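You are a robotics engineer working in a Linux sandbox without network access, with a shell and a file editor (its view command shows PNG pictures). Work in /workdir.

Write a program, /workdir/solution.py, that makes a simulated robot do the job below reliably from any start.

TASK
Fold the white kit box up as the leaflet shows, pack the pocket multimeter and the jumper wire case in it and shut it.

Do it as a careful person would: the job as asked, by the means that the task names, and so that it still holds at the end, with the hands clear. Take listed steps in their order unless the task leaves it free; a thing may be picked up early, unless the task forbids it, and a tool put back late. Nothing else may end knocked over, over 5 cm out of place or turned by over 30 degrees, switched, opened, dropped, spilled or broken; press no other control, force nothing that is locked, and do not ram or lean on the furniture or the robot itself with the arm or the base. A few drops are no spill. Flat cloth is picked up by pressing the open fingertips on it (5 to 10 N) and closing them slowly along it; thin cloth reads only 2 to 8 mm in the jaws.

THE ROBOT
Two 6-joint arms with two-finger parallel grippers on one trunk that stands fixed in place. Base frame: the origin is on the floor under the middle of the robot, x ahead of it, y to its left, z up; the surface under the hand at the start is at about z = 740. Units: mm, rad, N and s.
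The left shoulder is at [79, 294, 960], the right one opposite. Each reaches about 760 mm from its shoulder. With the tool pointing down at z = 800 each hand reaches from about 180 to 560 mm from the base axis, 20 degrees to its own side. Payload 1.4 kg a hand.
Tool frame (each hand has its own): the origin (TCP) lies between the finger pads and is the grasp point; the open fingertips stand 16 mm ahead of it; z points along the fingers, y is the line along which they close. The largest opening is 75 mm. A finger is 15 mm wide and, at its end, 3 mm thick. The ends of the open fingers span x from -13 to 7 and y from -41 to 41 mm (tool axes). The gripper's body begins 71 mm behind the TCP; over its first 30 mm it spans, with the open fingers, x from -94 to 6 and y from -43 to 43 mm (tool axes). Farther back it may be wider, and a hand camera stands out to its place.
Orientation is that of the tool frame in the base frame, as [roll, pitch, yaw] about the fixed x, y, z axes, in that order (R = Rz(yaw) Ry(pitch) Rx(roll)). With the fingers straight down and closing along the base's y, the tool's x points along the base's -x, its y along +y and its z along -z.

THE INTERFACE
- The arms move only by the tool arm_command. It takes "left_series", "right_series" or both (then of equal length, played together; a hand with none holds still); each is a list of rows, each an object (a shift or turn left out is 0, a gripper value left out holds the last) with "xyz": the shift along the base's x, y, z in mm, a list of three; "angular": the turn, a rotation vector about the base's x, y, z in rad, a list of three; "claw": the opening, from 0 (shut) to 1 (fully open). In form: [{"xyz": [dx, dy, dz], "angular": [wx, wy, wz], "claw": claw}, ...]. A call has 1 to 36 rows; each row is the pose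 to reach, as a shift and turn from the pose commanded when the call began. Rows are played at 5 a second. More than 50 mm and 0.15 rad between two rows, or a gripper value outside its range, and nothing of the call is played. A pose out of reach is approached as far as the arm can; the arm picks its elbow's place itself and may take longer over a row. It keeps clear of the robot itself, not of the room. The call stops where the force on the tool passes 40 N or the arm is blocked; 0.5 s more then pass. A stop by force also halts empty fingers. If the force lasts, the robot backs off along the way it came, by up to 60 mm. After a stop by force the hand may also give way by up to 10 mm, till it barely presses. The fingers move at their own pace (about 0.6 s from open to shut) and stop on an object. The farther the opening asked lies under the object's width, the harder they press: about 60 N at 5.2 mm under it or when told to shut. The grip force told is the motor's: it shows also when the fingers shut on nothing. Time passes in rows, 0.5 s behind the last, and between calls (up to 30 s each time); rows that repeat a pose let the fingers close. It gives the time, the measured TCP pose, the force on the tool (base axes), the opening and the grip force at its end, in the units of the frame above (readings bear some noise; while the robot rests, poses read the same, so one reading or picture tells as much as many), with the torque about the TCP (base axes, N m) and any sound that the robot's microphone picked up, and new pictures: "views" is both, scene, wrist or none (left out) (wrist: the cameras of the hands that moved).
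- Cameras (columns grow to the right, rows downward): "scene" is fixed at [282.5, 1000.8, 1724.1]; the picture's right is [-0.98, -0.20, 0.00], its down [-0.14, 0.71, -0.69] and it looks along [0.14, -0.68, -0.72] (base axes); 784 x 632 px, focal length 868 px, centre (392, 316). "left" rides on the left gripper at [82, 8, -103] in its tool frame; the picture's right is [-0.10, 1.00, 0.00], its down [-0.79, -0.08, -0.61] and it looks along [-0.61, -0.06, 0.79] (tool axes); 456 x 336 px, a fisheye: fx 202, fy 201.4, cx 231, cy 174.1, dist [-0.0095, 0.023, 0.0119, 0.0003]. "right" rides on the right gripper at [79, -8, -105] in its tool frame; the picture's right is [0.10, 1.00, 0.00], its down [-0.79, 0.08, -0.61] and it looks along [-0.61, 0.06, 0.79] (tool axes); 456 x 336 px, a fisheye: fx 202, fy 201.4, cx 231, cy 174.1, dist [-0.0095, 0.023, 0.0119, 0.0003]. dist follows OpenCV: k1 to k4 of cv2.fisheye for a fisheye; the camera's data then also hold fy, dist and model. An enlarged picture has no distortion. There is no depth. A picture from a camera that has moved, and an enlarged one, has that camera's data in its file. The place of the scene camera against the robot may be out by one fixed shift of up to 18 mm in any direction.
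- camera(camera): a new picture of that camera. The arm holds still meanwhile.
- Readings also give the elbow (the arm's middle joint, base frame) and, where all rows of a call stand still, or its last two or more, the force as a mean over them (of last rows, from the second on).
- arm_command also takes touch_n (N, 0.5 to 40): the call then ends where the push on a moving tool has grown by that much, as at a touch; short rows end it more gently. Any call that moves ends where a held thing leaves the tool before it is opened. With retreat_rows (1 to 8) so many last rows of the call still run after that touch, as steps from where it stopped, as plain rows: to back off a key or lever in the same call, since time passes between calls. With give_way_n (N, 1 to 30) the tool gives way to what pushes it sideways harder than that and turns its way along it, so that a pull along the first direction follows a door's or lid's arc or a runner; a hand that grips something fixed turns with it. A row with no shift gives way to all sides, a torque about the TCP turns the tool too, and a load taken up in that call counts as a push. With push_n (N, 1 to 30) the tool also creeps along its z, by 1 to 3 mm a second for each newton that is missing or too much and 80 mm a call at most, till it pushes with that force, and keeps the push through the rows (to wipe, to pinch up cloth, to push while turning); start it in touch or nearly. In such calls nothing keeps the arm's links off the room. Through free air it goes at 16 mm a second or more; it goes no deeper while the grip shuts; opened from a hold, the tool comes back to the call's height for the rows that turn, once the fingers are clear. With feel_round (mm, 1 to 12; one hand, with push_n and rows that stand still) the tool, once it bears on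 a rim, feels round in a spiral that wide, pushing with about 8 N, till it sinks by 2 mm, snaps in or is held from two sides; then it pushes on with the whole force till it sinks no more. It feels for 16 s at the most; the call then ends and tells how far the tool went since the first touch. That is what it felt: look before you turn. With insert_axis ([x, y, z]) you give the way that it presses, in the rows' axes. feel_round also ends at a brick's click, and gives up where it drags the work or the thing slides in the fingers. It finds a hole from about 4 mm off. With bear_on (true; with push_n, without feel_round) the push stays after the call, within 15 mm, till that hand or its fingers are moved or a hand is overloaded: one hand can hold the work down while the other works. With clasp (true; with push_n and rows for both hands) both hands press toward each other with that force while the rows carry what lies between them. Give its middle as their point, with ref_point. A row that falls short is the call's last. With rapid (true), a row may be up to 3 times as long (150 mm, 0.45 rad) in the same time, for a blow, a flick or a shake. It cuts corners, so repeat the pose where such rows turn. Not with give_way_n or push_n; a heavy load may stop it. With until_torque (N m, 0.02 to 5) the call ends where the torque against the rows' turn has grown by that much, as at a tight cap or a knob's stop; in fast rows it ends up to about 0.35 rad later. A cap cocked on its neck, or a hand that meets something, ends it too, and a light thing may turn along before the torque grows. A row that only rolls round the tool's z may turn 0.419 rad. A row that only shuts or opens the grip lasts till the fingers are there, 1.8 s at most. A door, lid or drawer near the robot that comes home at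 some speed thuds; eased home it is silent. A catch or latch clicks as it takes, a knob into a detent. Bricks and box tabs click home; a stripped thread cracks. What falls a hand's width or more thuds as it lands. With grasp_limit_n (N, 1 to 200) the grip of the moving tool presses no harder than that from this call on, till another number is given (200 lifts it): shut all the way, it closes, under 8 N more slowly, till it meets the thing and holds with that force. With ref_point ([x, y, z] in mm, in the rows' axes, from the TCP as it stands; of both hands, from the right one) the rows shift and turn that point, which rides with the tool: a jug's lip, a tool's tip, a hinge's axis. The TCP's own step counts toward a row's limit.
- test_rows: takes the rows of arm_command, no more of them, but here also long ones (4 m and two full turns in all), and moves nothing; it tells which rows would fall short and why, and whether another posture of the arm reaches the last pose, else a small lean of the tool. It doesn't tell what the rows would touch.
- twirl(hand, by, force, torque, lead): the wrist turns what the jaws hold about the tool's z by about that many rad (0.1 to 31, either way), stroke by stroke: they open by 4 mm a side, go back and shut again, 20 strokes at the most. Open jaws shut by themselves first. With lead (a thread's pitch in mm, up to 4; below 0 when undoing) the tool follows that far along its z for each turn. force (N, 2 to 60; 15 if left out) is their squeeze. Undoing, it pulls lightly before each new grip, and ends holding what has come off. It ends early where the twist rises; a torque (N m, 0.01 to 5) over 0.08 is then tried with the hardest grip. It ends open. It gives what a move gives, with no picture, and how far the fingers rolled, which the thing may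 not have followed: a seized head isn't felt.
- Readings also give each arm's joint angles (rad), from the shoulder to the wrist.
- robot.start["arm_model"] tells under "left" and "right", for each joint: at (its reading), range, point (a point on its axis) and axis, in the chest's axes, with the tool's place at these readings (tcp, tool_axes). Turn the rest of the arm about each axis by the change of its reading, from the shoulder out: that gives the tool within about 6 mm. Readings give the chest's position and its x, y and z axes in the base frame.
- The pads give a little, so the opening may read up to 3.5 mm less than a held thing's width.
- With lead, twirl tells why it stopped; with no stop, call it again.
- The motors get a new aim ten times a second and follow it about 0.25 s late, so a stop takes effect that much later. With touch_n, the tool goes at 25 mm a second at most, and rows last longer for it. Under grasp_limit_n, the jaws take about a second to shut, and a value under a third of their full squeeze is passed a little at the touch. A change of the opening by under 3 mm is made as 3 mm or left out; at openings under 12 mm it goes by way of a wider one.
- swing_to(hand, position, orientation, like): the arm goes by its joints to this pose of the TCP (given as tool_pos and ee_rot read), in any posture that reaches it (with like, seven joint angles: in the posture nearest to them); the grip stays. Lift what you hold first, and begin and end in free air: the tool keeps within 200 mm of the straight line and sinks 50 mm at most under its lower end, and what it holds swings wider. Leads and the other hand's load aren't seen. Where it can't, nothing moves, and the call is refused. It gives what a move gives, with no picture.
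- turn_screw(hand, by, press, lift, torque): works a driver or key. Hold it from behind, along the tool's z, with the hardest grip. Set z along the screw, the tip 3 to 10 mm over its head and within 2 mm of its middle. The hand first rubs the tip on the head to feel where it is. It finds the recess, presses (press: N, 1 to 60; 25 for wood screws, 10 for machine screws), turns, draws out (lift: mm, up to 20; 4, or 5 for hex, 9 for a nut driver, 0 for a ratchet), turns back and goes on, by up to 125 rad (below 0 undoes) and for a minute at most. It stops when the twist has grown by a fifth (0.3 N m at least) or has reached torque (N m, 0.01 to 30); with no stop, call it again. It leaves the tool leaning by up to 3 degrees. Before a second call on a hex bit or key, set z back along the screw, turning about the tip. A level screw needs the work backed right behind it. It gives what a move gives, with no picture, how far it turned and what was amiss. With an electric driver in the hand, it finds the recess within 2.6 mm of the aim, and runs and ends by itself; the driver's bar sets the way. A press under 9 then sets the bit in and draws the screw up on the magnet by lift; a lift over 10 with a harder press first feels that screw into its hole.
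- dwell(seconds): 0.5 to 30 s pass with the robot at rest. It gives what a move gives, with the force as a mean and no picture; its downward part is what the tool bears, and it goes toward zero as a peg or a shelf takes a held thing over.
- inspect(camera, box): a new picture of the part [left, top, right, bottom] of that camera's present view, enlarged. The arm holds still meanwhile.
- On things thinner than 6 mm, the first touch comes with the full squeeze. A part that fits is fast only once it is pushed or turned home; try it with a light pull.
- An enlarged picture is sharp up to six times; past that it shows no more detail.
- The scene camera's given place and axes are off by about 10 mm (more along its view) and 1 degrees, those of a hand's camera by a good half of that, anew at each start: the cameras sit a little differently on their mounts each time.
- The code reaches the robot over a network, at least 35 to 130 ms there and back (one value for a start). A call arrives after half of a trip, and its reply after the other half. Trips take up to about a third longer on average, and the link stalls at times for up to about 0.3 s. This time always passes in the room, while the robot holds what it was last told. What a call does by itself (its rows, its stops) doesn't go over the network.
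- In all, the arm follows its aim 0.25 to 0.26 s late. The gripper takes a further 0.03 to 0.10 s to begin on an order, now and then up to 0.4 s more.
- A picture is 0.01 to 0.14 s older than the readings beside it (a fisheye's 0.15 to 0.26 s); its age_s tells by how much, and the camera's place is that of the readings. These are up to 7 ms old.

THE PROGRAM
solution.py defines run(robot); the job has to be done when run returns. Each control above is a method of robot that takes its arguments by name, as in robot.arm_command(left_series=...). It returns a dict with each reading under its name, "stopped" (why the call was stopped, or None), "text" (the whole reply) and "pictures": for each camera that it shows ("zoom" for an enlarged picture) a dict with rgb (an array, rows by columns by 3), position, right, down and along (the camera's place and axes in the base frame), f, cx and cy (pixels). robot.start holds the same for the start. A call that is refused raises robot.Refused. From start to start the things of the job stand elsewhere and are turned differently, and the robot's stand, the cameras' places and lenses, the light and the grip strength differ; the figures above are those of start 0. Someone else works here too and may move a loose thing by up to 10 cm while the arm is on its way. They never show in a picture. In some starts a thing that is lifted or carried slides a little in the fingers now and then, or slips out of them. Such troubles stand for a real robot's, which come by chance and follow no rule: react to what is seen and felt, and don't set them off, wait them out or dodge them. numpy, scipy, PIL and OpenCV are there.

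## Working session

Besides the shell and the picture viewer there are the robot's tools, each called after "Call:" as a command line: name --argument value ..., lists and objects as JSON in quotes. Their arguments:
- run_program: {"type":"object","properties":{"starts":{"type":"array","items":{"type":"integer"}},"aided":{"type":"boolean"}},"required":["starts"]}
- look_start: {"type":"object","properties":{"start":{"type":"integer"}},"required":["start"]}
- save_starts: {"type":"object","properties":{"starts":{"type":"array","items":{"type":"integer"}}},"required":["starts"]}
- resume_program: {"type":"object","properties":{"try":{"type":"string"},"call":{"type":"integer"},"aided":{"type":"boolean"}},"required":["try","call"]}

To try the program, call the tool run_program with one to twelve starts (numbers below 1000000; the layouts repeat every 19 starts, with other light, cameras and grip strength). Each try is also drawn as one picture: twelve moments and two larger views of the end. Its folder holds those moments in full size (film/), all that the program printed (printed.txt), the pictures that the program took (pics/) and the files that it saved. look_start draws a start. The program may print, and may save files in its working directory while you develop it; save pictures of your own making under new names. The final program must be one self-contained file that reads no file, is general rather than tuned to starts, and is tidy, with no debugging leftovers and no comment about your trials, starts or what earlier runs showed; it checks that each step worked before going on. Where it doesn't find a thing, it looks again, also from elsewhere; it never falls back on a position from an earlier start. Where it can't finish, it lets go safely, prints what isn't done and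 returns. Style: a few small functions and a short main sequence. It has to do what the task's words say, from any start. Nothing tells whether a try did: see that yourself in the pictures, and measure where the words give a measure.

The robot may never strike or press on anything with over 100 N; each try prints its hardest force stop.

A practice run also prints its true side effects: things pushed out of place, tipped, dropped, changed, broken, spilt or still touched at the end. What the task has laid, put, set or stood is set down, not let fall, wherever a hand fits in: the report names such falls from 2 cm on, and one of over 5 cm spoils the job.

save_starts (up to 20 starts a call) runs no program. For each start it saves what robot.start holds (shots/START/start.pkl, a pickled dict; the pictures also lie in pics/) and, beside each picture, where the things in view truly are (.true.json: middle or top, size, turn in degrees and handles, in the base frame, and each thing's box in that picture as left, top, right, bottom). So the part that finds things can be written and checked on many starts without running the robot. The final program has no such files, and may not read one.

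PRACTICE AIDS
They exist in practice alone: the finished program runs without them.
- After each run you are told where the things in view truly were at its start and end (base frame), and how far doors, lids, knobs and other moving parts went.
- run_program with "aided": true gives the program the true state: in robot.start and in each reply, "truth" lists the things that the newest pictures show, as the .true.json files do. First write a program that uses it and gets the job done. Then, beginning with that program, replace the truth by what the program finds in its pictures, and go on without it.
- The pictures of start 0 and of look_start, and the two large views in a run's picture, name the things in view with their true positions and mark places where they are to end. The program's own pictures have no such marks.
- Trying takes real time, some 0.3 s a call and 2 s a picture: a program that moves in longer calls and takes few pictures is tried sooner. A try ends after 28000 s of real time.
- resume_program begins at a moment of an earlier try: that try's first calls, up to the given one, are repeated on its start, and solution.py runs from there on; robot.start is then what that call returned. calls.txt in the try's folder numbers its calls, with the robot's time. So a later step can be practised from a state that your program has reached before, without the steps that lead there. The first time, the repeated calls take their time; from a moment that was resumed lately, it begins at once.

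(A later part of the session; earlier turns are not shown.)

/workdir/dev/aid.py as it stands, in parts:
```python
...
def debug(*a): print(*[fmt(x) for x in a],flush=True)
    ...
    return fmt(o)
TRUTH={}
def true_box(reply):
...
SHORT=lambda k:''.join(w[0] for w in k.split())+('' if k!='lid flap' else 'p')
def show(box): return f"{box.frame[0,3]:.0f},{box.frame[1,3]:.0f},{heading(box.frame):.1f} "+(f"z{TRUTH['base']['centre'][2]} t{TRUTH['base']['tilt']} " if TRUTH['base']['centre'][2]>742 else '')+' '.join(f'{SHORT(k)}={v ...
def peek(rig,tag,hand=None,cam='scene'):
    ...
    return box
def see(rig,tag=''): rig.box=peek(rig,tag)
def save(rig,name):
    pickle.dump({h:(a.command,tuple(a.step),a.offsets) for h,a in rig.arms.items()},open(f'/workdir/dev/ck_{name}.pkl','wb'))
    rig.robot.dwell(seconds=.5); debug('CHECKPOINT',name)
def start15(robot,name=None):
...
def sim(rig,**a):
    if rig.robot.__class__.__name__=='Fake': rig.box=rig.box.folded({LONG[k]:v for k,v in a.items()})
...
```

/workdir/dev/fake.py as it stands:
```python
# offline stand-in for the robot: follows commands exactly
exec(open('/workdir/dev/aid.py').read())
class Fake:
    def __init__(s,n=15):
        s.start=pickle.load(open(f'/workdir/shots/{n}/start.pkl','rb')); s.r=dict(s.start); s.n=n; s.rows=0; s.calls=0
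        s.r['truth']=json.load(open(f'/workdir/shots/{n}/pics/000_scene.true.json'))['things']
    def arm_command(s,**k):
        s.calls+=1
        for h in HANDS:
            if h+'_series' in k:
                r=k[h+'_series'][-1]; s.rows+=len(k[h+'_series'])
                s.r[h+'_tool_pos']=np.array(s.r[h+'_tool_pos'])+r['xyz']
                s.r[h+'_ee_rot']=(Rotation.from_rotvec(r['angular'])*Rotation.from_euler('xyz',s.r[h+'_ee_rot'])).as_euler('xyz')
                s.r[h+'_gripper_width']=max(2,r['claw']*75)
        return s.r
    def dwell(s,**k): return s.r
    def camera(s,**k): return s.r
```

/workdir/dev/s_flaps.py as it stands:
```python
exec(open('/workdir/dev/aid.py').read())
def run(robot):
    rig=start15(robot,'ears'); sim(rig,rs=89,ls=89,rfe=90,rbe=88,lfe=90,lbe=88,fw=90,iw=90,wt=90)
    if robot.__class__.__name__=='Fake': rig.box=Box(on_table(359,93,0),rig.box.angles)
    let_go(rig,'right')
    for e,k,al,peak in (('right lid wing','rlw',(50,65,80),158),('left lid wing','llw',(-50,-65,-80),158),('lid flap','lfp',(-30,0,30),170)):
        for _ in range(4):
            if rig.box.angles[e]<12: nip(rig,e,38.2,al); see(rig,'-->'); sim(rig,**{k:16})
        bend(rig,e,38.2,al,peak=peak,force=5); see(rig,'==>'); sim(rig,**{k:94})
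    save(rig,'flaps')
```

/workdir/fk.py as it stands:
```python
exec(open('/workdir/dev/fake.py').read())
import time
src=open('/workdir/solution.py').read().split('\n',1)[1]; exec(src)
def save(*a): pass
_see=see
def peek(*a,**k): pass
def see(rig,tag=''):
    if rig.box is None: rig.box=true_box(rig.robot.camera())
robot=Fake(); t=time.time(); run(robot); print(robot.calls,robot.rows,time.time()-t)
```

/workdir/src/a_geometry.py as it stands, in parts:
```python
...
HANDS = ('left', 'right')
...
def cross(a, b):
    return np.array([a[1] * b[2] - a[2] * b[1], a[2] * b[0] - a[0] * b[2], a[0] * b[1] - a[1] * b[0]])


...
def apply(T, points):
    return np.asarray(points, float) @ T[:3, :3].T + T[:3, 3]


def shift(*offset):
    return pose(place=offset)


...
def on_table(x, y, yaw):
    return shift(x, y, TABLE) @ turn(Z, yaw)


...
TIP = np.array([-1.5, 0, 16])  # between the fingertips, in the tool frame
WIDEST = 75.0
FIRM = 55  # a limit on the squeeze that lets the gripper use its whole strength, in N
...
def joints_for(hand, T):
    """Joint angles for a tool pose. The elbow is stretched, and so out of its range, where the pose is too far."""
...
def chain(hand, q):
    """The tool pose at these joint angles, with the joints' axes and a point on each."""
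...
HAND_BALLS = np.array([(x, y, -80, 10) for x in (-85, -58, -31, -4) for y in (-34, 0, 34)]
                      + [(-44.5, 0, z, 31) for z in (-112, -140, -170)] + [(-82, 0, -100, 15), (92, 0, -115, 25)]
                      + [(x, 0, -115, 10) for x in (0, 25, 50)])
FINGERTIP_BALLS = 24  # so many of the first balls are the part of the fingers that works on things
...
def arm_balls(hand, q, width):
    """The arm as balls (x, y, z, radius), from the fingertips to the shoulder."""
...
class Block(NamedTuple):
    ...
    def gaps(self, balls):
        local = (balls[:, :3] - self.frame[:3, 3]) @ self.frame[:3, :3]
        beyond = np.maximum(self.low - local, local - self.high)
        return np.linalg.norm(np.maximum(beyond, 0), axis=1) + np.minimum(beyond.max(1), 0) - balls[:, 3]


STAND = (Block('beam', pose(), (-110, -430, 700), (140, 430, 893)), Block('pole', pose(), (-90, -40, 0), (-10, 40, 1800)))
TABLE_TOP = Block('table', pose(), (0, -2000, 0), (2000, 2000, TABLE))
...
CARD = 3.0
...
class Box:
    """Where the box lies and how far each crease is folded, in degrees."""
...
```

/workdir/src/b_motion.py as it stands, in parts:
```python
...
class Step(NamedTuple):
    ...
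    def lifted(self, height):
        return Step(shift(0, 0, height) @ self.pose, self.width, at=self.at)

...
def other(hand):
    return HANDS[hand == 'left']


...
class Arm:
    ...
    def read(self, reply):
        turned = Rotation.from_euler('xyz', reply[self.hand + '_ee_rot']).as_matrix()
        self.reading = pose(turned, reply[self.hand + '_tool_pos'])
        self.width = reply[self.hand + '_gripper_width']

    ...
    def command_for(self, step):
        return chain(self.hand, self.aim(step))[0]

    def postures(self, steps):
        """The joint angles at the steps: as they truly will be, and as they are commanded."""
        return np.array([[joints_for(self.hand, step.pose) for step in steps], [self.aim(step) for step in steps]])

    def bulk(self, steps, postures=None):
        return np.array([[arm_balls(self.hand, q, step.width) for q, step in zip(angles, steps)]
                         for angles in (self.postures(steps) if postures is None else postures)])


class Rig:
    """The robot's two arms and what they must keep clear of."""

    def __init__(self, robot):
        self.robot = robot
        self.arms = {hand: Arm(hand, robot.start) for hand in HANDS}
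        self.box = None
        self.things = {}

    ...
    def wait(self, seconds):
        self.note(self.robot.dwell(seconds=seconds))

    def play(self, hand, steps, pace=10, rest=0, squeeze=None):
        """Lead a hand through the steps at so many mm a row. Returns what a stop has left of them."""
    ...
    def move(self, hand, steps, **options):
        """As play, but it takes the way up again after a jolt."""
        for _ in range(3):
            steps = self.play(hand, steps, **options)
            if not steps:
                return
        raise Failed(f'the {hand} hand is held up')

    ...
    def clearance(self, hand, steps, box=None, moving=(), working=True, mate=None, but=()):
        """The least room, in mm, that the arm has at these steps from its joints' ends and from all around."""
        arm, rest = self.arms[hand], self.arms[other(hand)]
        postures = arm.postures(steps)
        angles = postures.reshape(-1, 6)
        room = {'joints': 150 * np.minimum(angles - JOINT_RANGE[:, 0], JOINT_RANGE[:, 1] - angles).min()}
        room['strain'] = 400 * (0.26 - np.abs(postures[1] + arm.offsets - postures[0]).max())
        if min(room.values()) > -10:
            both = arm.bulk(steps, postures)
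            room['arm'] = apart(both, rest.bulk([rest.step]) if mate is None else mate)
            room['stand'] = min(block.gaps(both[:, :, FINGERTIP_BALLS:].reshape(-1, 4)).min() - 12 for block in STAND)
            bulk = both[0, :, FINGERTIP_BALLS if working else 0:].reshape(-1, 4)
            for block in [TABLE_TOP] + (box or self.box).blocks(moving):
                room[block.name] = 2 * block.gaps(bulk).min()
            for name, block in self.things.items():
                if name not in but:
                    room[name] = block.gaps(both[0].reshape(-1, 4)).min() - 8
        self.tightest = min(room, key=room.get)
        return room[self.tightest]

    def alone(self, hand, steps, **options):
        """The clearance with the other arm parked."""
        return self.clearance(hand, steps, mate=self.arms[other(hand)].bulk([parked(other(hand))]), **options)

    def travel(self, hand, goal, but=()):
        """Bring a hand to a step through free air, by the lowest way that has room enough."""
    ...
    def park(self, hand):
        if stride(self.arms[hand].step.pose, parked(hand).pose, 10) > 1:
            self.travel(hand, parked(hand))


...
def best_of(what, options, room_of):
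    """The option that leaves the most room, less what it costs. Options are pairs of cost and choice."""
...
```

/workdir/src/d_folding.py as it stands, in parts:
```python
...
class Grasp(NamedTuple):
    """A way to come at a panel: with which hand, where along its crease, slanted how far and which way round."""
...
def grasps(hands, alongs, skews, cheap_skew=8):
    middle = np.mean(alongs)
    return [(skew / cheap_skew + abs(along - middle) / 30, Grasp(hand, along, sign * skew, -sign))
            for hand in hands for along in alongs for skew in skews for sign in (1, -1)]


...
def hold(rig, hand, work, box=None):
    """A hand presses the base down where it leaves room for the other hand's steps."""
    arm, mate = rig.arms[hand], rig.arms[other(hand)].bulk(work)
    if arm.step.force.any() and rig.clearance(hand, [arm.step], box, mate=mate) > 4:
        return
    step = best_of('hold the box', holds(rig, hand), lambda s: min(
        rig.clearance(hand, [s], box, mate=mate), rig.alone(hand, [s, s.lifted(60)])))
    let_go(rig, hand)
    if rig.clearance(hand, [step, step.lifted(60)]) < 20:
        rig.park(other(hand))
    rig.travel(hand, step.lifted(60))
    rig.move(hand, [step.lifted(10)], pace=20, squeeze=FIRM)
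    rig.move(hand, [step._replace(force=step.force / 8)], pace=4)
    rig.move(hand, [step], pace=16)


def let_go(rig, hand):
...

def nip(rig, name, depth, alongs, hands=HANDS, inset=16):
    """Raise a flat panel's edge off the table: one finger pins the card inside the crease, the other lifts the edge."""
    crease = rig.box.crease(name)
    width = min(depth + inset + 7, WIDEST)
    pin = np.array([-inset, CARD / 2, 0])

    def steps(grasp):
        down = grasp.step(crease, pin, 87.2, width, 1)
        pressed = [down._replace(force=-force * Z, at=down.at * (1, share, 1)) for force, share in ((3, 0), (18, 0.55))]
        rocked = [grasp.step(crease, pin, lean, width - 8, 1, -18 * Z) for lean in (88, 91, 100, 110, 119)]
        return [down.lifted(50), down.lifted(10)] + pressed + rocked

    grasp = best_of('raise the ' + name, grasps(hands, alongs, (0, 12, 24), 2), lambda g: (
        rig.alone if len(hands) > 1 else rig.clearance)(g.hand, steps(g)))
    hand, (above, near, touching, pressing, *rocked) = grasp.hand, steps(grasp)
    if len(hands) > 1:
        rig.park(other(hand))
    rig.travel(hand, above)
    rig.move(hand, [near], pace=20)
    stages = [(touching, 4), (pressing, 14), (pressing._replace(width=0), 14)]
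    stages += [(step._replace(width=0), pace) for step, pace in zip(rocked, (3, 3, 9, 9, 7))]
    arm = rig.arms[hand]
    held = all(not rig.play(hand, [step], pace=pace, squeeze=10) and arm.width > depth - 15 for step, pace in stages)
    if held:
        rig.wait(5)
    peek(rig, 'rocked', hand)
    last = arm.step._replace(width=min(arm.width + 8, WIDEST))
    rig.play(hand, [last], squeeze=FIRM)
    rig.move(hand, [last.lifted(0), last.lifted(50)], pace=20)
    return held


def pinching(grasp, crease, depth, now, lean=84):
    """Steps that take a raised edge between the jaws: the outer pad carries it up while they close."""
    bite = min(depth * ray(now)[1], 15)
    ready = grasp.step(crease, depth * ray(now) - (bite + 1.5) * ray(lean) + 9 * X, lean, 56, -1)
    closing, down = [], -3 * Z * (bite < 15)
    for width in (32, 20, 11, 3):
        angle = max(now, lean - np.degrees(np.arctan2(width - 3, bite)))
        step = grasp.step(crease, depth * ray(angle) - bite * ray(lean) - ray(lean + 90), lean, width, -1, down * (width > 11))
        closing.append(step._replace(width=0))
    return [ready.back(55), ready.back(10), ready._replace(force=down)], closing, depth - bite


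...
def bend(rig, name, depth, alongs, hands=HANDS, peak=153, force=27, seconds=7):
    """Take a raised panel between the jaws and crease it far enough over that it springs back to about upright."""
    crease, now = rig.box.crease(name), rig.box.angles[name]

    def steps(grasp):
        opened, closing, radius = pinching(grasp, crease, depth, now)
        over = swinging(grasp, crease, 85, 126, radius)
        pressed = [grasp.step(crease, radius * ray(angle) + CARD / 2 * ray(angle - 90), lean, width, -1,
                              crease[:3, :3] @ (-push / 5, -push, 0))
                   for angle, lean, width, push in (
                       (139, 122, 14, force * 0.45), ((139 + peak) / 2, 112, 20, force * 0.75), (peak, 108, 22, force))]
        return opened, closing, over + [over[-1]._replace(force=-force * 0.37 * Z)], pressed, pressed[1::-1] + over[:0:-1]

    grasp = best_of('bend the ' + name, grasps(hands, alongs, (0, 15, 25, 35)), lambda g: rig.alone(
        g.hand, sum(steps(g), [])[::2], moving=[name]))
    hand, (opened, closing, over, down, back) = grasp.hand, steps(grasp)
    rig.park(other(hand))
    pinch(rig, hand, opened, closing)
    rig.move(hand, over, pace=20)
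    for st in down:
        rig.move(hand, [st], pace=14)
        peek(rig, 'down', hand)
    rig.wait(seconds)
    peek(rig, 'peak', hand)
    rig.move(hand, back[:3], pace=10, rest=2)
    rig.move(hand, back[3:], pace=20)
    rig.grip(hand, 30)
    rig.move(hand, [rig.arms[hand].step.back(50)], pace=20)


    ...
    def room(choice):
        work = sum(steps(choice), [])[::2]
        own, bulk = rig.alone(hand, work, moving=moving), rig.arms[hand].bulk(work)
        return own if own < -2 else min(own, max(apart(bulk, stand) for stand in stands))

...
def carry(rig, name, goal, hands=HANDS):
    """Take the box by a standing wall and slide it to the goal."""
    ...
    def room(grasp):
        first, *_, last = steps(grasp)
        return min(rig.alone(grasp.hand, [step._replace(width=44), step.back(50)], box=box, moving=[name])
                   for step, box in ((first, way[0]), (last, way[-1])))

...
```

```bash
cd /workdir && python - <<'E'
s=open('src/b_motion.py').read()
old=s[s.index("    def bulk(self, steps, postures=None):"):s.index("class Rig:")]
new='''    def bulk(self, steps, postures=None, width=None):
        return np.array([[arm_balls(self.hand, q, width or step.width) for q, step in zip(angles, steps)]
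                         for angles in (self.postures(steps) if postures is None else postures)])


'''
s=s.replace(old,new)
s=s.replace("""            room['stand'] = min(block.gaps(both[:, :, FINGERTIP_BALLS:].reshape(-1, 4)).min() - 12 for block in STAND)
""","""            wide = arm.bulk(steps, postures, WIDEST).reshape(-1, 4)
            room['stand'] = min(block.gaps(wide).min() - 20 for block in STAND)
""")
open('src/b_motion.py','w').write(s)
s=open('src/a_geometry.py').read()
s=s.replace("(-110, -430, 700), (140, 430, 893)","(-110, -430, 790), (140, 430, 880)").replace("(92, 0, -115, 25)","(92, 0, -115, 20)")
open('src/a_geometry.py','w').write(s)

s=open('src/d_folding.py').read()
old=s[s.index("def nip(rig"):s.index("def pinching(")]
new='''def nip(rig, name, depth, alongs, hands=HANDS, inset=16):
    """Raise a flat panel's edge off the table: one finger pins the card inside the crease, the other lifts the edge."""
    crease = rig.box.crease(name)
    width = min(depth + inset + 7, WIDEST)
    pin = np.array([-inset, CARD / 2, 0])

    def steps(grasp, level=86.5):
        down = grasp.step(crease, pin, level, width, 1)
        pressed = [down._replace(force=-force * Z, at=down.at * (1, share, 1)) for force, share in ((3, 0), (18, 0.55))]
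        rocked = [grasp.step(crease, pin, level + lean, width - 8, 1, -18 * Z) for lean in (1, 4, 13, 23, 32)]
        return [down.lifted(50), down.lifted(8)] + pressed + rocked

    grasp = best_of('raise the ' + name, grasps(hands, alongs, (0, 12, 24), 2), lambda g: (
        rig.alone if len(hands) > 1 else rig.clearance)(g.hand, steps(g)))
    hand, arm, level = grasp.hand, rig.arms[grasp.hand], 86.5
    if len(hands) > 1:
        rig.park(other(hand))
    rig.travel(hand, steps(grasp)[0])
    for change in (2.2, 2, 1.5, 1, 1):
        above, near, touching, pressing, *rocked = steps(grasp, level)
        rig.move(hand, [near], pace=20, rest=1, squeeze=FIRM)
        rig.move(hand, [touching], pace=4)
        rig.move(hand, [pressing], pace=14)
        before = apply(arm.pose, TIP)
        peek(rig, f'pressed {level}', hand, None)
        rig.play(hand, [pressing._replace(width=0)], rest=5, squeeze=10)
        peek(rig, 'closed', hand, None)
        drift = (apply(arm.pose, TIP) - before) @ crease[:3, 0]
        debug('drift', drift, arm.width)
        if arm.width > depth + 2:
            break
        level += change * np.sign(drift)
        rig.move(hand, [near._replace(width=arm.width)], pace=14)
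    held = all(not rig.play(hand, [step._replace(width=0)], pace=pace, squeeze=10) and arm.width > depth - 15
               for step, pace in zip(rocked, (3, 3, 9, 9, 7)))
    if held:
        rig.wait(5)
    peek(rig, 'rocked', hand, None)
    last = arm.step._replace(width=min(arm.width + 8, WIDEST))
    rig.play(hand, [last], squeeze=FIRM)
    rig.move(hand, [last.lifted(0), last.lifted(50)], pace=20)
    return held


'''
s=s.replace(old,new)
s=s.replace("""    grasp = best_of('bend the ' + name, grasps(hands, alongs, (0, 15, 25, 35)), lambda g: rig.alone(
        g.hand, sum(steps(g), [])[::2], moving=[name]))
    hand, (opened, closing, over, down, back) = grasp.hand, steps(grasp)
    rig.park(other(hand))
""","""    grasp = best_of('bend the ' + name, grasps(hands, alongs, (0, 15, 25, 35)), lambda g: rig.alone(
        g.hand, sum(steps(g), [])[::2], moving=[name]))
    hand, (opened, closing, over, down, back) = grasp.hand, steps(grasp)
    if len(hands) > 1:
        rig.park(other(hand))
    else:
        hold(rig, other(hand), opened + over[::2] + down)
""")
open('src/d_folding.py','w').write(s)
s=open('dev/aid.py').read()
s=s.replace("def see(rig,tag=''): rig.box=peek(rig,tag)","""def see(rig,tag='',cam=None):
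    if cam: true_box(rig.robot.camera(camera=cam))
    rig.box=peek(rig,tag)""")
s=s.replace("for k,v in box.angles.items() if abs(v)>1)","for k,v in box.angles.items() if abs(v)>1 and SHORT(k) not in HIDE)")
s=s.replace("TRUTH={}","TRUTH={}; HIDE=[]")
open('dev/aid.py','w').write(s)
s=open('fk.py').read()
s=s.replace("def see(rig,tag=''):","def see(rig,tag='',cam=None):")
open('fk.py','w').write(s)
E
cat > solution.py <<'E'
exec(open('/workdir/dev/aid.py').read())
HIDE+='rs ls lfe rfe fw wt iw rbe lbe'.split()
def run(robot):
    rig=start15(robot,'ears'); sim(rig,rs=89,ls=89,rfe=90,rbe=88,lfe=90,lbe=88,fw=90,iw=90,wt=90)
    if robot.__class__.__name__=='Fake': rig.box=Box(on_table(359,93,0),rig.box.angles)
    let_go(rig,'right'); rig.park('right')
    carry(rig,'right side',on_table(400,60,0),['left']); 
    if robot.__class__.__name__!='Fake': see(rig,'carried')
    for e,k,al,peak in (('right lid wing','rlw',(50,65,80),158),('left lid wing','llw',(-50,-65,-80),158),('lid flap','lfp',(-30,0,30),170)):
        for _ in range(3):
            if rig.box.angles[e]<12: nip(rig,e,38.2,al,['left']); see(rig,'-->','left'); sim(rig,**{k:16})
        if rig.box.angles[e]<12: return
        bend(rig,e,38.2,al,['left'],peak=peak,force=6); see(rig,'==>','left'); sim(rig,**{k:94})
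    save(rig,'flaps')
E
python fk.py | grep -v drift
```

```text
plan move the box left -35 0 -1 32.9 joints
plan raise the right lid wing left 65 0 -1 39.7 strain
plan bend the right lid wing left 65 0 -1 47.9 joints
plan hold the box z[0.0, 0.71, -0.71] x[-1.0, 0.0, -0.0] 43.9 base
plan raise the left lid wing left -65 0 -1 30.6 stand
plan bend the left lid wing left -65 0 -1 39.8 joints
plan raise the lid flap left 0 0 -1 25.5 right lid wing
plan bend the lid flap left 0 0 -1 35.7 right lid wing
143 822 0.6497631072998047
```

Call:
resume_program --try "058_start15" --call 372 --aided true

```text
start 15: the program ran to its end; ended at 958 s after 102 calls; force stops 0; side effects: kit box is still touched; picture: runs/061_start15/film.png
truly, at the start (base frame, mm): white kit box middle [408.0, 105.0, 741.0], turned 5.0 degrees; pocket multimeter middle [339.0, -268.0, 751.0], turned -165.0 degrees; white kit box inside top [408.0, 107.0, 743.0], turned 5.0 degrees; jumper wire case middle [467.0, -211.0, 749.0], turned 131.0 degrees; white kit box inner wall middle [421.0, -53.0, 741.0], turned to 0.0 degrees (shut 90.0, open 0.0); white kit box wall top middle [419.0, -26.0, 741.0], turned to -0.0 degrees (shut 90.0, open 0.0); white kit box left front ear middle [297.0, -12.0, 741.0], turned to -0.0 degrees (shut 90.0, open 0.0); white kit box lid flap middle [383.0, 405.0, 741.0], turned to 0.0 degrees (shut 90.0, open 0.0); white kit box front wall middle [417.0, 0.0, 741.0], turned to -0.0 degrees (shut 90.0, open 0.0); white kit box left lid wing middle [281.0, 304.0, 741.0], turned to 0.0 degrees (shut 90.0, open 0.0); white kit box lid middle [391.0, 310.0, 741.0], turned to 0.0 degrees (shut 90.0, open 0.0); white kit box right front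 ear middle [537.0, 8.0, 741.0], turned to -0.0 degrees (shut 90.0, open 0.0); white kit box left back ear middle [280.0, 200.0, 741.0], turned to 0.0 degrees (shut 90.0, open 0.0); white kit box left side middle [288.0, 95.0, 741.0], turned to 0.0 degrees (shut 90.0, open 0.0); white kit box right lid wing middle [501.0, 322.0, 741.0], turned to 0.0 degrees (shut 90.0, open 0.0); white kit box back wall middle [399.0, 210.0, 741.0], turned to -0.0 degrees (shut 90.0, open 0.0)
truly, at the end (base frame, mm): white kit box middle [400.0, 64.0, 741.0], turned 0.0 degrees; pocket multimeter middle [339.0, -268.0, 751.0], turned -165.0 degrees; jumper wire case middle [467.0, -211.0, 749.0], turned 131.0 degrees; white kit box left back ear middle [329.0, 143.0, 765.0], turned to 87.8 degrees (shut 90.0, open 0.0); white kit box left side middle [303.0, 63.0, 765.0], turned to 88.7 degrees (shut 90.0, open 0.0); white kit box left lid wing middle [289.0, 272.0, 742.0], turned to 0.0 degrees (shut 90.0, open 0.0); white kit box back wall middle [400.0, 169.0, 741.0], turned to 0.1 degrees (shut 90.0, open 0.0); white kit box inner wall middle [400.0, -11.0, 767.0], turned to 100.9 degrees (shut 90.0, open 0.0); white kit box front wall middle [400.0, -18.0, 765.0], turned to 89.5 degrees (shut 90.0, open 0.0); white kit box right back ear middle [470.0, 144.0, 766.0], turned to 86.4 degrees (shut 90.0, open 0.0); white kit box lid middle [399.0, 269.0, 742.0], turned to -0.1 degrees (shut 90.0, open 0.0); white kit box wall top middle [400.0, -15.0, 789.0], turned to 78.0 degrees (shut 90.0, open 0.0); white kit box right side middle [497.0, 64.0, 765.0], turned to 88.6 degrees (shut 90.0, open 0.0); white kit box lid flap middle [399.0, 365.0, 742.0], turned to 0.6 degrees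 (shut 90.0, open 0.0); white kit box right lid wing middle [489.0, 272.0, 759.0], turned to 97.3 degrees (shut 90.0, open 0.0); leaflet middle [732.0, 170.0, 873.0], turned -79.0 degrees
truly, parts that move: white kit box inner wall turns from 90 (shut) to 0 (open) degrees: 0 at the start, 0 to 100.9 on the way, 100.9 at the end; white kit box wall top turns from 90 (shut) to 0 (open) degrees: -0 at the start, -0 to 78.3 on the way, 78 at the end; white kit box left front ear turns from 90 (shut) to 0 (open) degrees: -0 at the start, -0 to 89.6 on the way, 89.6 at the end; white kit box lid flap turns from 90 (shut) to 0 (open) degrees: 0 at the start, 0 to 0.6 on the way, 0.6 at the end; white kit box front wall turns from 90 (shut) to 0 (open) degrees: -0 at the start, -0 to 89.5 on the way, 89.5 at the end; white kit box left lid wing turns from 90 (shut) to 0 (open) degrees: 0 at the start, 0 to 0.4 on the way, 0 at the end; white kit box lid turns from 90 (shut) to 0 (open) degrees: 0 at the start, -0.1 to 0.1 on the way, -0.1 at the end; white kit box right front ear turns from 90 (shut) to 0 (open) degrees: -0 at the start, -0 to -0 on the way, -0 at the end
.6][-0.5 -0.2 0.3] w46.7 F[ 0 -1 18]
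drift 3.5 46.7
STOP stopped in row 7 (left hand): the arm was blocked (hand on something outside); the commanded pose is now the measured one []
[840.7] rocked 401,64,-0.1 rlw=10| l [122.8 222.1 21.6][ 96.2 221.9 5.8] e[0. 0. 0.][0. 0. 0.] w31.0 F[1 0 0]
[843.0] --> 400,63,0.1 rlw=15
plan bend the right lid wing left 65 0 -1 48.2 joints
plan hold the box z[-0.0, 0.71, -0.71] x[-1.0, -0.0, -0.0] 43.9 base
[867.0] gripped 400,64,0.0 rlw=83| l [ 94.5 220.6 27.6][ 92.6 220.6 27.8] e[-0.6 -2.3 -1.4][-0.4 0. 0.1] w1.9 F[2 0 3]
[872.3] down 400,64,0.0 rlw=124| l [ 76.6 220.1 23.1][ 64.4 220.1 15. ] e[ 4.5 -2.8 1.8][-0.4 -1.4 -0.4] w14.6 F[3 0 3]
[874.5] down 400,64,0.0 rlw=151| l [ 67.4 221.2 12.3][ 47.5 221.4 4.4] e[-1.9 -1.8 -5.1][ 0.3 0.2 -0.5] w21.4 F[2 0 4]
[875.7] down 400,64,0.0 rlw=163| l [ 64.1 221.3 7. ][ 44. 221.5 0.5] e[-1.7 -1.6 -6. ][ 0.2 0.2 -0.4] w21.1 F[2 0 5]
[883.4] peak 400,64,0.0 rlw=163| l [ 64. 221.2 6.9][ 43.9 221.4 0.4] e[-1.8 -1.7 -6.1][ 0.2 0.2 -0.4] w21.1 F[ 3 -1 6]
[893.3] ==> 400,64,0.1 rlw=97
plan raise the left lid wing left -65 0 -1 30.7 stand
[903.6] pressed 86.5 400,64,0.1 rlw=97| l [-151.4 209.7 -4.7][-90.9 209.2 -1. ] e[-14.8 -0.8 -4.1][ 0.1 -0. -0.5] w60.6 F[ 1 2 30]
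[910.1] closed 400,64,0.1 rlw=97| l [-150.8 209.5 -4.6][-106.2 209.2 -3.1] e[-21.6 -0.9 -5. ][ 0.2 1.5 -0.5] w44.6 F[-1 2 31]
drift 7.3 44.6
[915.6] rocked 400,64,0.1 rlw=97| l [-110.7 209.3 1.1][-102.1 209.3 0.1] e[-5.1 -0.8 -6.8][-0.6 -2.5 0.1] w8.6 F[ 0 0 21]
[918.1] --> 400,64,0.3 rlw=97
plan raise the left lid wing left -65 0 -1 29.6 stand
[923.5] pressed 86.5 400,64,0.3 rlw=97| l [-151.6 211. -4.9][-91.1 210.4 -1.1] e[-15. 0.3 -4.2][ 0.6 -0.1 -0.6] w60.6 F[ 1 4 31]
[930.0] closed 400,64,0.3 rlw=97| l [-151.5 210.8 -4.7][-107. 210.3 -3.3] e[-22.4 0.2 -5.1][ 0.6 1.6 -0.7] w44.6 F[-2 5 33]
drift 7.9 44.6
[935.6] rocked 400,64,0.3 rlw=97| l [-103.2 210.1 -0.3][-102.6 210.1 -0.3] e[-1.8 -0.2 -7.6][ 0.4 -3.1 0.2] w0.6 F[ 1 2 20]
[938.1] --> 400,64,0.3 rlw=97
plan raise the left lid wing left -65 0 -1 29.6 stand
[943.5] pressed 86.5 400,64,0.3 rlw=97| l [-151.4 209.9 -4.6][-90.5 209.4 -1.1] e[-14.5 -0.6 -4.1][ 0.2 0.2 -0.5] w61.0 F[ 2 1 30]
[950.0] closed 400,64,0.3 rlw=97| l [-151.1 210. -4.6][-106.1 209.6 -3.1] e[-21.8 -0.4 -5. ][ 0.2 1.6 -0.4] w45.1 F[-1 2 32]
drift 7.7 45.1
[955.4] rocked 400,64,0.3 rlw=97| l [-100.7 210. -0.4][-100.7 210. -0.4] e[ 0.4 -0.2 -7.7][-0.1 -3.3 0.1] w0.0 F[ 1 0 21]
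[957.9] --> 400,64,0.1 rlw=97
```

```bash
cd /workdir && cat > dev/t.py <<'E'
exec(open('/workdir/dev/fake.py').read())
def peek(*a,**k): pass
def see(rig,tag=''):
    if rig.box is None: rig.box=true_box(rig.robot.camera())
rig=start15(Fake(),'ears'); rig.box=Box(on_table(400,64,0),{})
a=rig.arms['left']
for name,al in (('left lid wing',-65),('right lid wing',65)):
  crease=rig.box.crease(name); pin=np.array([-16,1.5,0])
  g=Grasp('left',al,0,-1)
  down=g.step(crease,pin,86.5,61,1)
  st=down._replace(force=-18*Z,at=down.at*(1,.55,1))
  print('lead',a.command_for(st)[:3,3]-a.command_for(down)[:3,3],np.degrees(a.aim(st)-a.aim(down)))
  q=joints_for('left',st.pose); T,axes,pts=chain('left',q); print(q.round(2).tolist())
  p=apply(T,TIP); J=np.vstack([np.cross(axes,p-pts).T,axes.T]); C=J@np.diag(1/JOINT_STIFFNESS)@J.T
  print(C[:3,:3].round(2).tolist())
  for e in ((0,0,0),(-14.8,-.8,-4.1),(-14.8,0,0),(0,0,-4)):
    qm=joints_for('left',shift(*e)@st.pose)
    tau=JOINT_STIFFNESS*(a.aim(st)+a.offsets-qm)
    print(e,np.linalg.solve(J.T,tau))
E
python dev/t.py; sed -n 1,12p runs/061_start15/printed.txt | cut -c1-200
```

```text
lead [-44.5   9.1 -18.6] [ 0.   3.3  2.3  2.9  4.7 -0.3]
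[-0.11, 0.27, 2.58, 0.23, 1.56, 1.46]
[[10.52, 0.86, 1.95], [0.86, 4.17, -0.59], [1.95, -0.59, 1.11]]
(0, 0, 0) [  0.    0.  -18.    0.  301.4  -0. ]
(-14.8, -0.8, -4.1) [  23.     1.2  -18.5 -460.4 6596.5 -977.6]
(-14.8, 0, 0) [   25.4     0.1   -26.2  -581.6  6861.9 -1032.6]
(0, 0, -4) [ -2.2  -0.2 -11.  337.6  51.7  97.9]
lead [-26.9  -8.1 -56.9] [ 0.   6.   2.8 -3.9 -4.  -0.3]
[0.14, 0.98, 1.28, 0.94, 1.56, -1.44]
[[9.23, -0.61, 1.94], [-0.61, 6.26, 0.49], [1.94, 0.49, 3.4]]
(0, 0, 0) [  -0.     0.   -18.    -0.  -301.4   -0. ]
(-14.8, -0.8, -4.1) [   74.6    -9.    -17.7  2445.8 19369.2  2992.9]
(-14.8, 0, 0) [   75.7    -9.4   -19.2  2593.1 19579.6  3053.6]
(0, 0, -4) [  -0.4    0.1  -16.6  -63.  -333.7  -18.5]
[771.8] start 358,93,0.3 
plan move the box left -35 0 -1 28.9 joints
[793.4] carried 402,64,-0.3 
plan raise the right lid wing left 65 0 -1 38.9 strain
[799.6] pressed 86.5 402,64,-0.3 | l [134.8 222.9 -5.1][ 74.4 222.7 -1. ] e[-1.6 -0.3 -3.8][-0.3 0.4 0.2] w60.6 F[-2 -1 21]
[806.2] closed 402,64,-0.3 | l [130.9 222.6 -4.7][ 83.2 222.3 -2.1] e[ 0.6 -0.7 -4.2][-0.2 -0.3 0.3] w47.8 F[ 1 -1 19]
drift 2.4 47.8
[815.1] rocked 402,64,-0.3 | l [ 99. 221.9 5.7][ 84.6 221.9 -1.6] e[ -7. -1.1 -13. ][-0.9 1.5 -0.4] w16.2 F[ 2 -1 15]
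[818.4] --> 401,64,-0.1 rlw=10
plan raise the right lid wing left 65 0 -1 39.2 strain
[824.7] pressed 86.5 401,64,-0.1 rlw=10| l [134.2 221.8 -5. ][ 73.6 221.5 -0.9] e[-2.3 -1.4 -3.9][-0.5 0.4 0.3] w60.8 F[-1 -1 20]
[831.3] closed 401,64,-0.1 rlw=10| l [130.7 222.1 -5. ][ 84.1 221.9 -2.2] e[ 1.1 -1.1 -4.6][-0.5 -0.2 0.3] w46.7 F[ 0 -1 18]
```

```bash
cd /workdir && grep -nE " (89[0-9]|90[0-3])\." runs/061_start15/calls.txt; cp solution.py dev/s_flaps.py; cat > solution.py <<'E'
exec(open('/workdir/dev/aid.py').read())
HIDE+='rs ls lfe rfe fw wt iw rbe lbe'.split()
def run(robot):
    rig=start15(robot); a=rig.arms['left']
    # sync the command
    crease=rig.box.crease('left lid wing'); pin=np.array([-16,1.5,0])
    g=Grasp('left',-65,0,-1); down=g.step(crease,pin,86.5,61,1)
    rig.travel('left',down.lifted(50))
    def rep(t):
        peek(rig,t,'left',None); print('   dq',np.degrees(joints_for('left',a.command)-joints_for('left',a.reading)).round(1),rig.reply['left_moment'],np.degrees(joints_for('left',a.reading)-rig.reply['left_joint angles']).round(1))
    rep('above')
    rig.move('left',[down.lifted(8)],pace=20); rep('near')
    for f,sh in ((0,0),(3,0),(8,.5),(13,.55),(18,.55)):
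        rig.move('left',[down._replace(force=-f*Z,at=down.at*(1,sh,1))],pace=4 if f<4 else 14); rep(f)
E
```

```text
434:434 890.7 s arm_command
435:435 892.1 s arm_command
436:436 893.3 s arm_command
437:437 893.3 s camera
438:438 893.4 s camera
439:439 899.4 s arm_command
440:440 900.8 s arm_command
441:441 902.2 s arm_command
442:442 903.6 s arm_command
```

Call:
resume_program --try "061_start15" --call 438 --aided true

```text
start 15: the program crashed; ended at 900 s after 2 calls; force stops 0; side effects: kit box is still touched; picture: runs/062_start15/film.png
truly, at the start (base frame, mm): white kit box middle [408.0, 105.0, 741.0], turned 5.0 degrees; pocket multimeter middle [339.0, -268.0, 751.0], turned -165.0 degrees; white kit box inside top [408.0, 107.0, 743.0], turned 5.0 degrees; jumper wire case middle [467.0, -211.0, 749.0], turned 131.0 degrees; white kit box inner wall middle [421.0, -53.0, 741.0], turned to 0.0 degrees (shut 90.0, open 0.0); white kit box wall top middle [419.0, -26.0, 741.0], turned to -0.0 degrees (shut 90.0, open 0.0); white kit box left front ear middle [297.0, -12.0, 741.0], turned to -0.0 degrees (shut 90.0, open 0.0); white kit box lid flap middle [383.0, 405.0, 741.0], turned to 0.0 degrees (shut 90.0, open 0.0); white kit box front wall middle [417.0, 0.0, 741.0], turned to -0.0 degrees (shut 90.0, open 0.0); white kit box left lid wing middle [281.0, 304.0, 741.0], turned to 0.0 degrees (shut 90.0, open 0.0); white kit box lid middle [391.0, 310.0, 741.0], turned to 0.0 degrees (shut 90.0, open 0.0); white kit box right front ear middle [537.0, 8.0, 741.0], turned to -0.0 degrees (shut 90.0, open 0.0); white kit box left back ear middle [280.0, 200.0, 741.0], turned to 0.0 degrees (shut 90.0, open 0.0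); white kit box left side middle [288.0, 95.0, 741.0], turned to 0.0 degrees (shut 90.0, open 0.0); white kit box right lid wing middle [501.0, 322.0, 741.0], turned to 0.0 degrees (shut 90.0, open 0.0); white kit box back wall middle [399.0, 210.0, 741.0], turned to -0.0 degrees (shut 90.0, open 0.0)
truly, at the end (base frame, mm): white kit box middle [400.0, 64.0, 741.0], turned 0.0 degrees; pocket multimeter middle [339.0, -268.0, 751.0], turned -165.0 degrees; white kit box inside top [400.0, 65.0, 743.0], turned 0.0 degrees; jumper wire case middle [467.0, -211.0, 749.0], turned 131.0 degrees; white kit box left back ear middle [329.0, 143.0, 765.0], turned to 87.9 degrees (shut 90.0, open 0.0); white kit box left side middle [303.0, 63.0, 765.0], turned to 88.7 degrees (shut 90.0, open 0.0); white kit box left lid wing middle [290.0, 272.0, 742.0], turned to 0.3 degrees (shut 90.0, open 0.0); white kit box back wall middle [400.0, 169.0, 741.0], turned to 0.1 degrees (shut 90.0, open 0.0); white kit box inner wall middle [400.0, -11.0, 767.0], turned to 100.8 degrees (shut 90.0, open 0.0); white kit box front wall middle [400.0, -18.0, 765.0], turned to 89.5 degrees (shut 90.0, open 0.0); white kit box right back ear middle [471.0, 144.0, 766.0], turned to 86.4 degrees (shut 90.0, open 0.0); white kit box wall top middle [400.0, -15.0, 789.0], turned to 78.1 degrees (shut 90.0, open 0.0); white kit box lid middle [400.0, 269.0, 742.0], turned to -0.1 degrees (shut 90.0, open 0.0); white kit box right side middle [497.0, 64.0, 765.0], turned to 88.6 degrees (shut 90.0, open 0.0); white kit box lid flap middle [399.0, 364.0, 742.0], turned to 0.6 degrees (shut 90.0, open 0.0); white kit box right lid wing middle [489.0, 272.0, 759.0], turned to 97.4 degrees (shut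 90.0, open 0.0)
truly, parts that move: white kit box inner wall turns from 90 (shut) to 0 (open) degrees: 0 at the start, 0 to 100.8 on the way, 100.8 at the end; white kit box wall top turns from 90 (shut) to 0 (open) degrees: -0 at the start, -0 to 78.3 on the way, 78.1 at the end; white kit box left front ear turns from 90 (shut) to 0 (open) degrees: -0 at the start, -0 to -0 on the way, -0 at the end; white kit box lid flap turns from 90 (shut) to 0 (open) degrees: 0 at the start, 0 to 0.6 on the way, 0.6 at the end; white kit box front wall turns from 90 (shut) to 0 (open) degrees: -0 at the start, -0 to 89.5 on the way, 89.5 at the end; white kit box left lid wing turns from 90 (shut) to 0 (open) degrees: 0 at the start, 0 to 0.4 on the way, 0.3 at the end; white kit box lid turns from 90 (shut) to 0 (open) degrees: 0 at the start, -0.1 to 0.1 on the way, -0.1 at the end; white kit box right front ear turns from 90 (shut) to 0 (open) degrees: -0 at the start, -0 to -0 on the way, -0 at the end
[893.4] start 400,64,0.1 rlw=97
[899.5] above 400,64,0.1 rlw=97| l [-138.8 208.3 52.7][-77.8 207.8 56.2] e[-2. -2.3 3.3][ 0.6 0.2 -0.5] w61.1 F[1 0 0]
Traceback (most recent call last):
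  File "solution.py", line 11, in run
    rep('above')
    ~~~^^^^^^^^^
  File "solution.py", line 10, in rep
    peek(rig,t,'left',None); print('   dq',np.degrees(joints_for('left',a.command)-joints_for('left',a.reading)).round(1),rig.reply['left_moment'],np.degrees(joints_for('left',a.reading)-rig.reply['left_joint angles']).round(1))
                                                                                                                                                              ~~~~~~~~~~~~~~~~~~~~~~~~~~~~^~~~~~~~~~~~~~~~~~~~~~~~~~~~~~~
ValueError: operands could not be broadcast together with shapes (6,) (7,)
```

```bash
cd /workdir && sed -i "s/-rig.reply\['left_joint angles'\])/-np.delete(rig.reply['left_joint angles'],2))/" solution.py
```

```text
(no output)
```

Call:
resume_program --try "061_start15" --call 438 --aided true

```text
start 15: the program ran to its end; ended at 906 s after 8 calls; force stops 0; side effects: kit box is still touched; kit box lid is still touched; picture: runs/063_start15/film.png
truly, at the start (base frame, mm): white kit box middle [408.0, 105.0, 741.0], turned 5.0 degrees; pocket multimeter middle [339.0, -268.0, 751.0], turned -165.0 degrees; white kit box inside top [408.0, 107.0, 743.0], turned 5.0 degrees; jumper wire case middle [467.0, -211.0, 749.0], turned 131.0 degrees; white kit box inner wall middle [421.0, -53.0, 741.0], turned to 0.0 degrees (shut 90.0, open 0.0); white kit box wall top middle [419.0, -26.0, 741.0], turned to -0.0 degrees (shut 90.0, open 0.0); white kit box left front ear middle [297.0, -12.0, 741.0], turned to -0.0 degrees (shut 90.0, open 0.0); white kit box lid flap middle [383.0, 405.0, 741.0], turned to 0.0 degrees (shut 90.0, open 0.0); white kit box front wall middle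 [417.0, 0.0, 741.0], turned to -0.0 degrees (shut 90.0, open 0.0); white kit box left lid wing middle [281.0, 304.0, 741.0], turned to 0.0 degrees (shut 90.0, open 0.0); white kit box lid middle [391.0, 310.0, 741.0], turned to 0.0 degrees (shut 90.0, open 0.0); white kit box right front ear middle [537.0, 8.0, 741.0], turned to -0.0 degrees (shut 90.0, open 0.0); white kit box left back ear middle [280.0, 200.0, 741.0], turned to 0.0 degrees (shut 90.0, open 0.0); white kit box left side middle [288.0, 95.0, 741.0], turned to 0.0 degrees (shut 90.0, open 0.0); white kit box right lid wing middle [501.0, 322.0, 741.0], turned to 0.0 degrees (shut 90.0, open 0.0); white kit box back wall middle [399.0, 210.0, 741.0], turned to -0.0 degrees (shut 90.0, open 0.0)
truly, at the end (base frame, mm): white kit box middle [400.0, 64.0, 741.0], turned 0.0 degrees; pocket multimeter middle [339.0, -268.0, 751.0], turned -165.0 degrees; jumper wire case middle [467.0, -211.0, 749.0], turned 131.0 degrees; white kit box left lid wing middle [290.0, 272.0, 742.0], turned to 0.3 degrees (shut 90.0, open 0.0); white kit box left back ear middle [329.0, 143.0, 765.0], turned to 87.9 degrees (shut 90.0, open 0.0); white kit box left side middle [303.0, 63.0, 765.0], turned to 88.7 degrees (shut 90.0, open 0.0); white kit box back wall middle [400.0, 169.0, 741.0], turned to 0.0 degrees (shut 90.0, open 0.0); white kit box lid middle [400.0, 269.0, 741.0], turned to -0.0 degrees (shut 90.0, open 0.0); white kit box inner wall middle [400.0, -11.0, 767.0], turned to 100.8 degrees (shut 90.0, open 0.0); white kit box front wall middle [400.0, -18.0, 765.0], turned to 89.5 degrees (shut 90.0, open 0.0); white kit box right back ear middle [471.0, 144.0, 766.0], turned to 86.4 degrees (shut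 90.0, open 0.0); white kit box wall top middle [400.0, -15.0, 789.0], turned to 78.1 degrees (shut 90.0, open 0.0); white kit box lid flap middle [399.0, 364.0, 742.0], turned to 0.6 degrees (shut 90.0, open 0.0); white kit box right side middle [497.0, 64.0, 765.0], turned to 88.6 degrees (shut 90.0, open 0.0); white kit box right lid wing middle [489.0, 272.0, 759.0], turned to 97.4 degrees (shut 90.0, open 0.0); leaflet middle [732.0, 170.0, 873.0], turned -79.0 degrees
truly, parts that move: white kit box inner wall turns from 90 (shut) to 0 (open) degrees: 0 at the start, 0 to 100.8 on the way, 100.8 at the end; white kit box wall top turns from 90 (shut) to 0 (open) degrees: -0 at the start, -0 to 78.1 on the way, 78.1 at the end; white kit box left front ear turns from 90 (shut) to 0 (open) degrees: -0 at the start, -0 to -0 on the way, -0 at the end; white kit box lid flap turns from 90 (shut) to 0 (open) degrees: 0 at the start, 0 to 0.6 on the way, 0.6 at the end; white kit box front wall turns from 90 (shut) to 0 (open) degrees: -0 at the start, -0 to 89.5 on the way, 89.5 at the end; white kit box left lid wing turns from 90 (shut) to 0 (open) degrees: 0 at the start, 0 to 0.3 on the way, 0.3 at the end; white kit box lid turns from 90 (shut) to 0 (open) degrees: 0 at the start, -0.1 to 0 on the way, -0 at the end; white kit box right front ear turns from 90 (shut) to 0 (open) degrees: -0 at the start, -0 to -0 on the way, -0 at the end
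[893.4] start 400,64,0.1 rlw=97
[899.5] above 400,64,0.1 rlw=97| l [-138.3 208.1 52.7][-77.3 207.7 56.1] e[-1.5 -2.4 3.2][ 0.6 0.3 -0.4] w61.1 F[2 0 0]
   dq [-1.   0.8  0.3 -1.3 -0.6 -0.6] [-0.05, 0.05, -0.03] [-0.1  0.1 -0.1 -0.  -0.  -0.1]
[900.7] near 400,64,0.1 rlw=97| l [-137.1 208.1 11.6][-76.1 207.8 15.5] e[-0.4 -2.4 4.4][ 0.6 -0.1 -0.3] w61.1 F[0 0 1]
   dq [-1.   1.4  0.  -1.2 -0.6 -0.7] [0.01, 0.04, 0.0] [-0.  -0.   0.1 -0.1 -0.  -0.1]
[901.9] 0 400,64,0.1 rlw=97| l [-136.9 208.2 3.9][-75.9 208. 7.8] e[-0.2 -2.3 4.7][ 0.6 -0.1 -0.1] w61.1 F[0 0 1]
   dq [-1.   1.5 -0.  -1.3 -0.6 -0.8] [-0.04, 0.04, -0.01] [-0.1  0.  -0.1 -0.1 -0.  -0. ]
[902.9] 3 400,64,0.1 rlw=97| l [-142. 209.5 -0.3][-81. 209.3 2.8] e[-5.1 -1. 0.1][ 0.9 0.6 -0.1] w61.1 F[0 0 0]
   dq [-0.8  1.2 -0.3 -0.4 -0.2 -0.7] [0.01, 0.0, 0.06] [-0.2  0.1 -0.  -0.1 -0.  -0.1]
[903.9] 8 400,64,0.1 rlw=97| l [-144.7 211.5 -1.4][-83.7 211.3 0.9] e[-7.6 0.8 -1.4][ 1.4 1.3 -0.1] w61.1 F[-1 0 5]
   dq [-0.8  1.8  0.4  0.2  0.5 -0.7] [-0.02, -0.11, 0.0] [-0.1  0.  -0.  -0.  -0.  -0.2]
[904.8] 13 400,64,0.1 rlw=97| l [-146.2 211.5 -1.6][-85.1 211.2 0.1] e[-8.9 0.7 -1.8][ 1.6 1.9 -0.2] w61.1 F[-1 1 12]
   dq [-1.   2.6  1.3  0.6  1.6 -0.8] [-0.04, -0.32, 0.03] [-0.   0.   0.  -0.2  0.   0. ]
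[905.8] 18 400,64,0.1 rlw=97| l [-146.8 211.1 -2. ][-85.8 210.9 -0.4] e[-9.5 0.4 -2.2][ 1.7 2. -0.1] w61.1 F[-2 2 18]
   dq [-1.1  3.4  1.9  1.4  2.8 -1.2] [-0.12, -0.62, -0.02] [-0.2  0.1 -0.  -0.   0.  -0.1]
```

```bash
cd /workdir && python - <<'E'
s=open('src/d_folding.py').read()
old=s[s.index("def nip(rig"):s.index("def pinching(")]
new='''def nip(rig, name, depth, alongs, hands=HANDS, gap=6):
    """Raise a flat panel's edge off the table: one finger pins the card inside the crease, the other lifts the edge."""
    crease = rig.box.crease(name)
    pin = np.array([depth + gap - WIDEST + 1, CARD / 2, 0])

    def steps(grasp, level=87):
        down = grasp.step(crease, pin, level, WIDEST - 1, 1)
        pressed = down._replace(force=-20 * Z, at=down.at * (1, 0.55, 1))
        rocked = [grasp.step(crease, pin, level + lean, WIDEST - 9 - lean / 4, 1, -20 * Z) for lean in (1, 4, 12, 21, 30)]
        return [down.lifted(50), down.lifted(8), down.lifted(-5), pressed] + rocked

    grasp = best_of('raise the ' + name, grasps(hands, alongs, (0, 12, 24), 2), lambda g: (
        rig.alone if len(hands) > 1 else rig.clearance)(g.hand, steps(g)))
    hand, arm, level = grasp.hand, rig.arms[grasp.hand], 87
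    if len(hands) > 1:
        rig.park(other(hand))
    rig.travel(hand, steps(grasp)[0])
    for change in (2, 1.8, 1.5, 1, 1):
        above, near, touching, pressing, *rocked = steps(grasp, level)
        rig.move(hand, [near], pace=20, rest=1, squeeze=FIRM)
        rig.move(hand, [touching], pace=4)
        rig.move(hand, [pressing], pace=14)
        before = apply(arm.pose, TIP) @ crease[:3, 0] + arm.width / 2
        peek(rig, f'pressed {level}', hand, None)
        rig.play(hand, [pressing._replace(width=0)], rest=3, squeeze=8)
        peek(rig, 'closed', hand, None)
        advance = before - apply(arm.pose, TIP) @ crease[:3, 0] - arm.width / 2
        debug('advance', advance, arm.width)
        if 1.5 < advance < gap + 7:
            break
        level += change * np.sign(gap - advance)
        rig.move(hand, [near._replace(width=arm.width)], pace=14)
    held = all(not rig.play(hand, [step._replace(width=0)], pace=pace, squeeze=8) and arm.width > depth - 8
               for step, pace in zip(rocked, (3, 3, 9, 9, 9)))
    if held:
        rig.wait(4)
    peek(rig, f'rocked {held}', hand, None)
    last = arm.step._replace(width=min(arm.width + 8, WIDEST))
    rig.play(hand, [last], squeeze=FIRM)
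    rig.move(hand, [last.lifted(0), last.lifted(50)], pace=20)
    return held


'''
s=s.replace(old,new)
s=s.replace("    rig.move(hand, [step._replace(force=step.force / 8)], pace=4)\n","    rig.move(hand, [step.lifted(-4)], pace=4)\n")
open('src/d_folding.py','w').write(s)
E
cp dev/s_flaps.py solution.py; python fk.py | grep -v advance
```

```text
plan move the box left -35 0 -1 32.9 joints
plan raise the right lid wing left 65 0 -1 39.5 strain
plan bend the right lid wing left 65 0 -1 47.9 joints
plan hold the box z[0.0, 0.71, -0.71] x[-1.0, 0.0, -0.0] 43.9 base
plan raise the left lid wing left -65 0 -1 29.9 strain
plan bend the left lid wing left -65 0 -1 39.8 joints
plan raise the lid flap left 0 0 -1 27.8 right lid wing
plan bend the lid flap left 0 0 -1 35.7 right lid wing
143 824 0.9380042552947998
```

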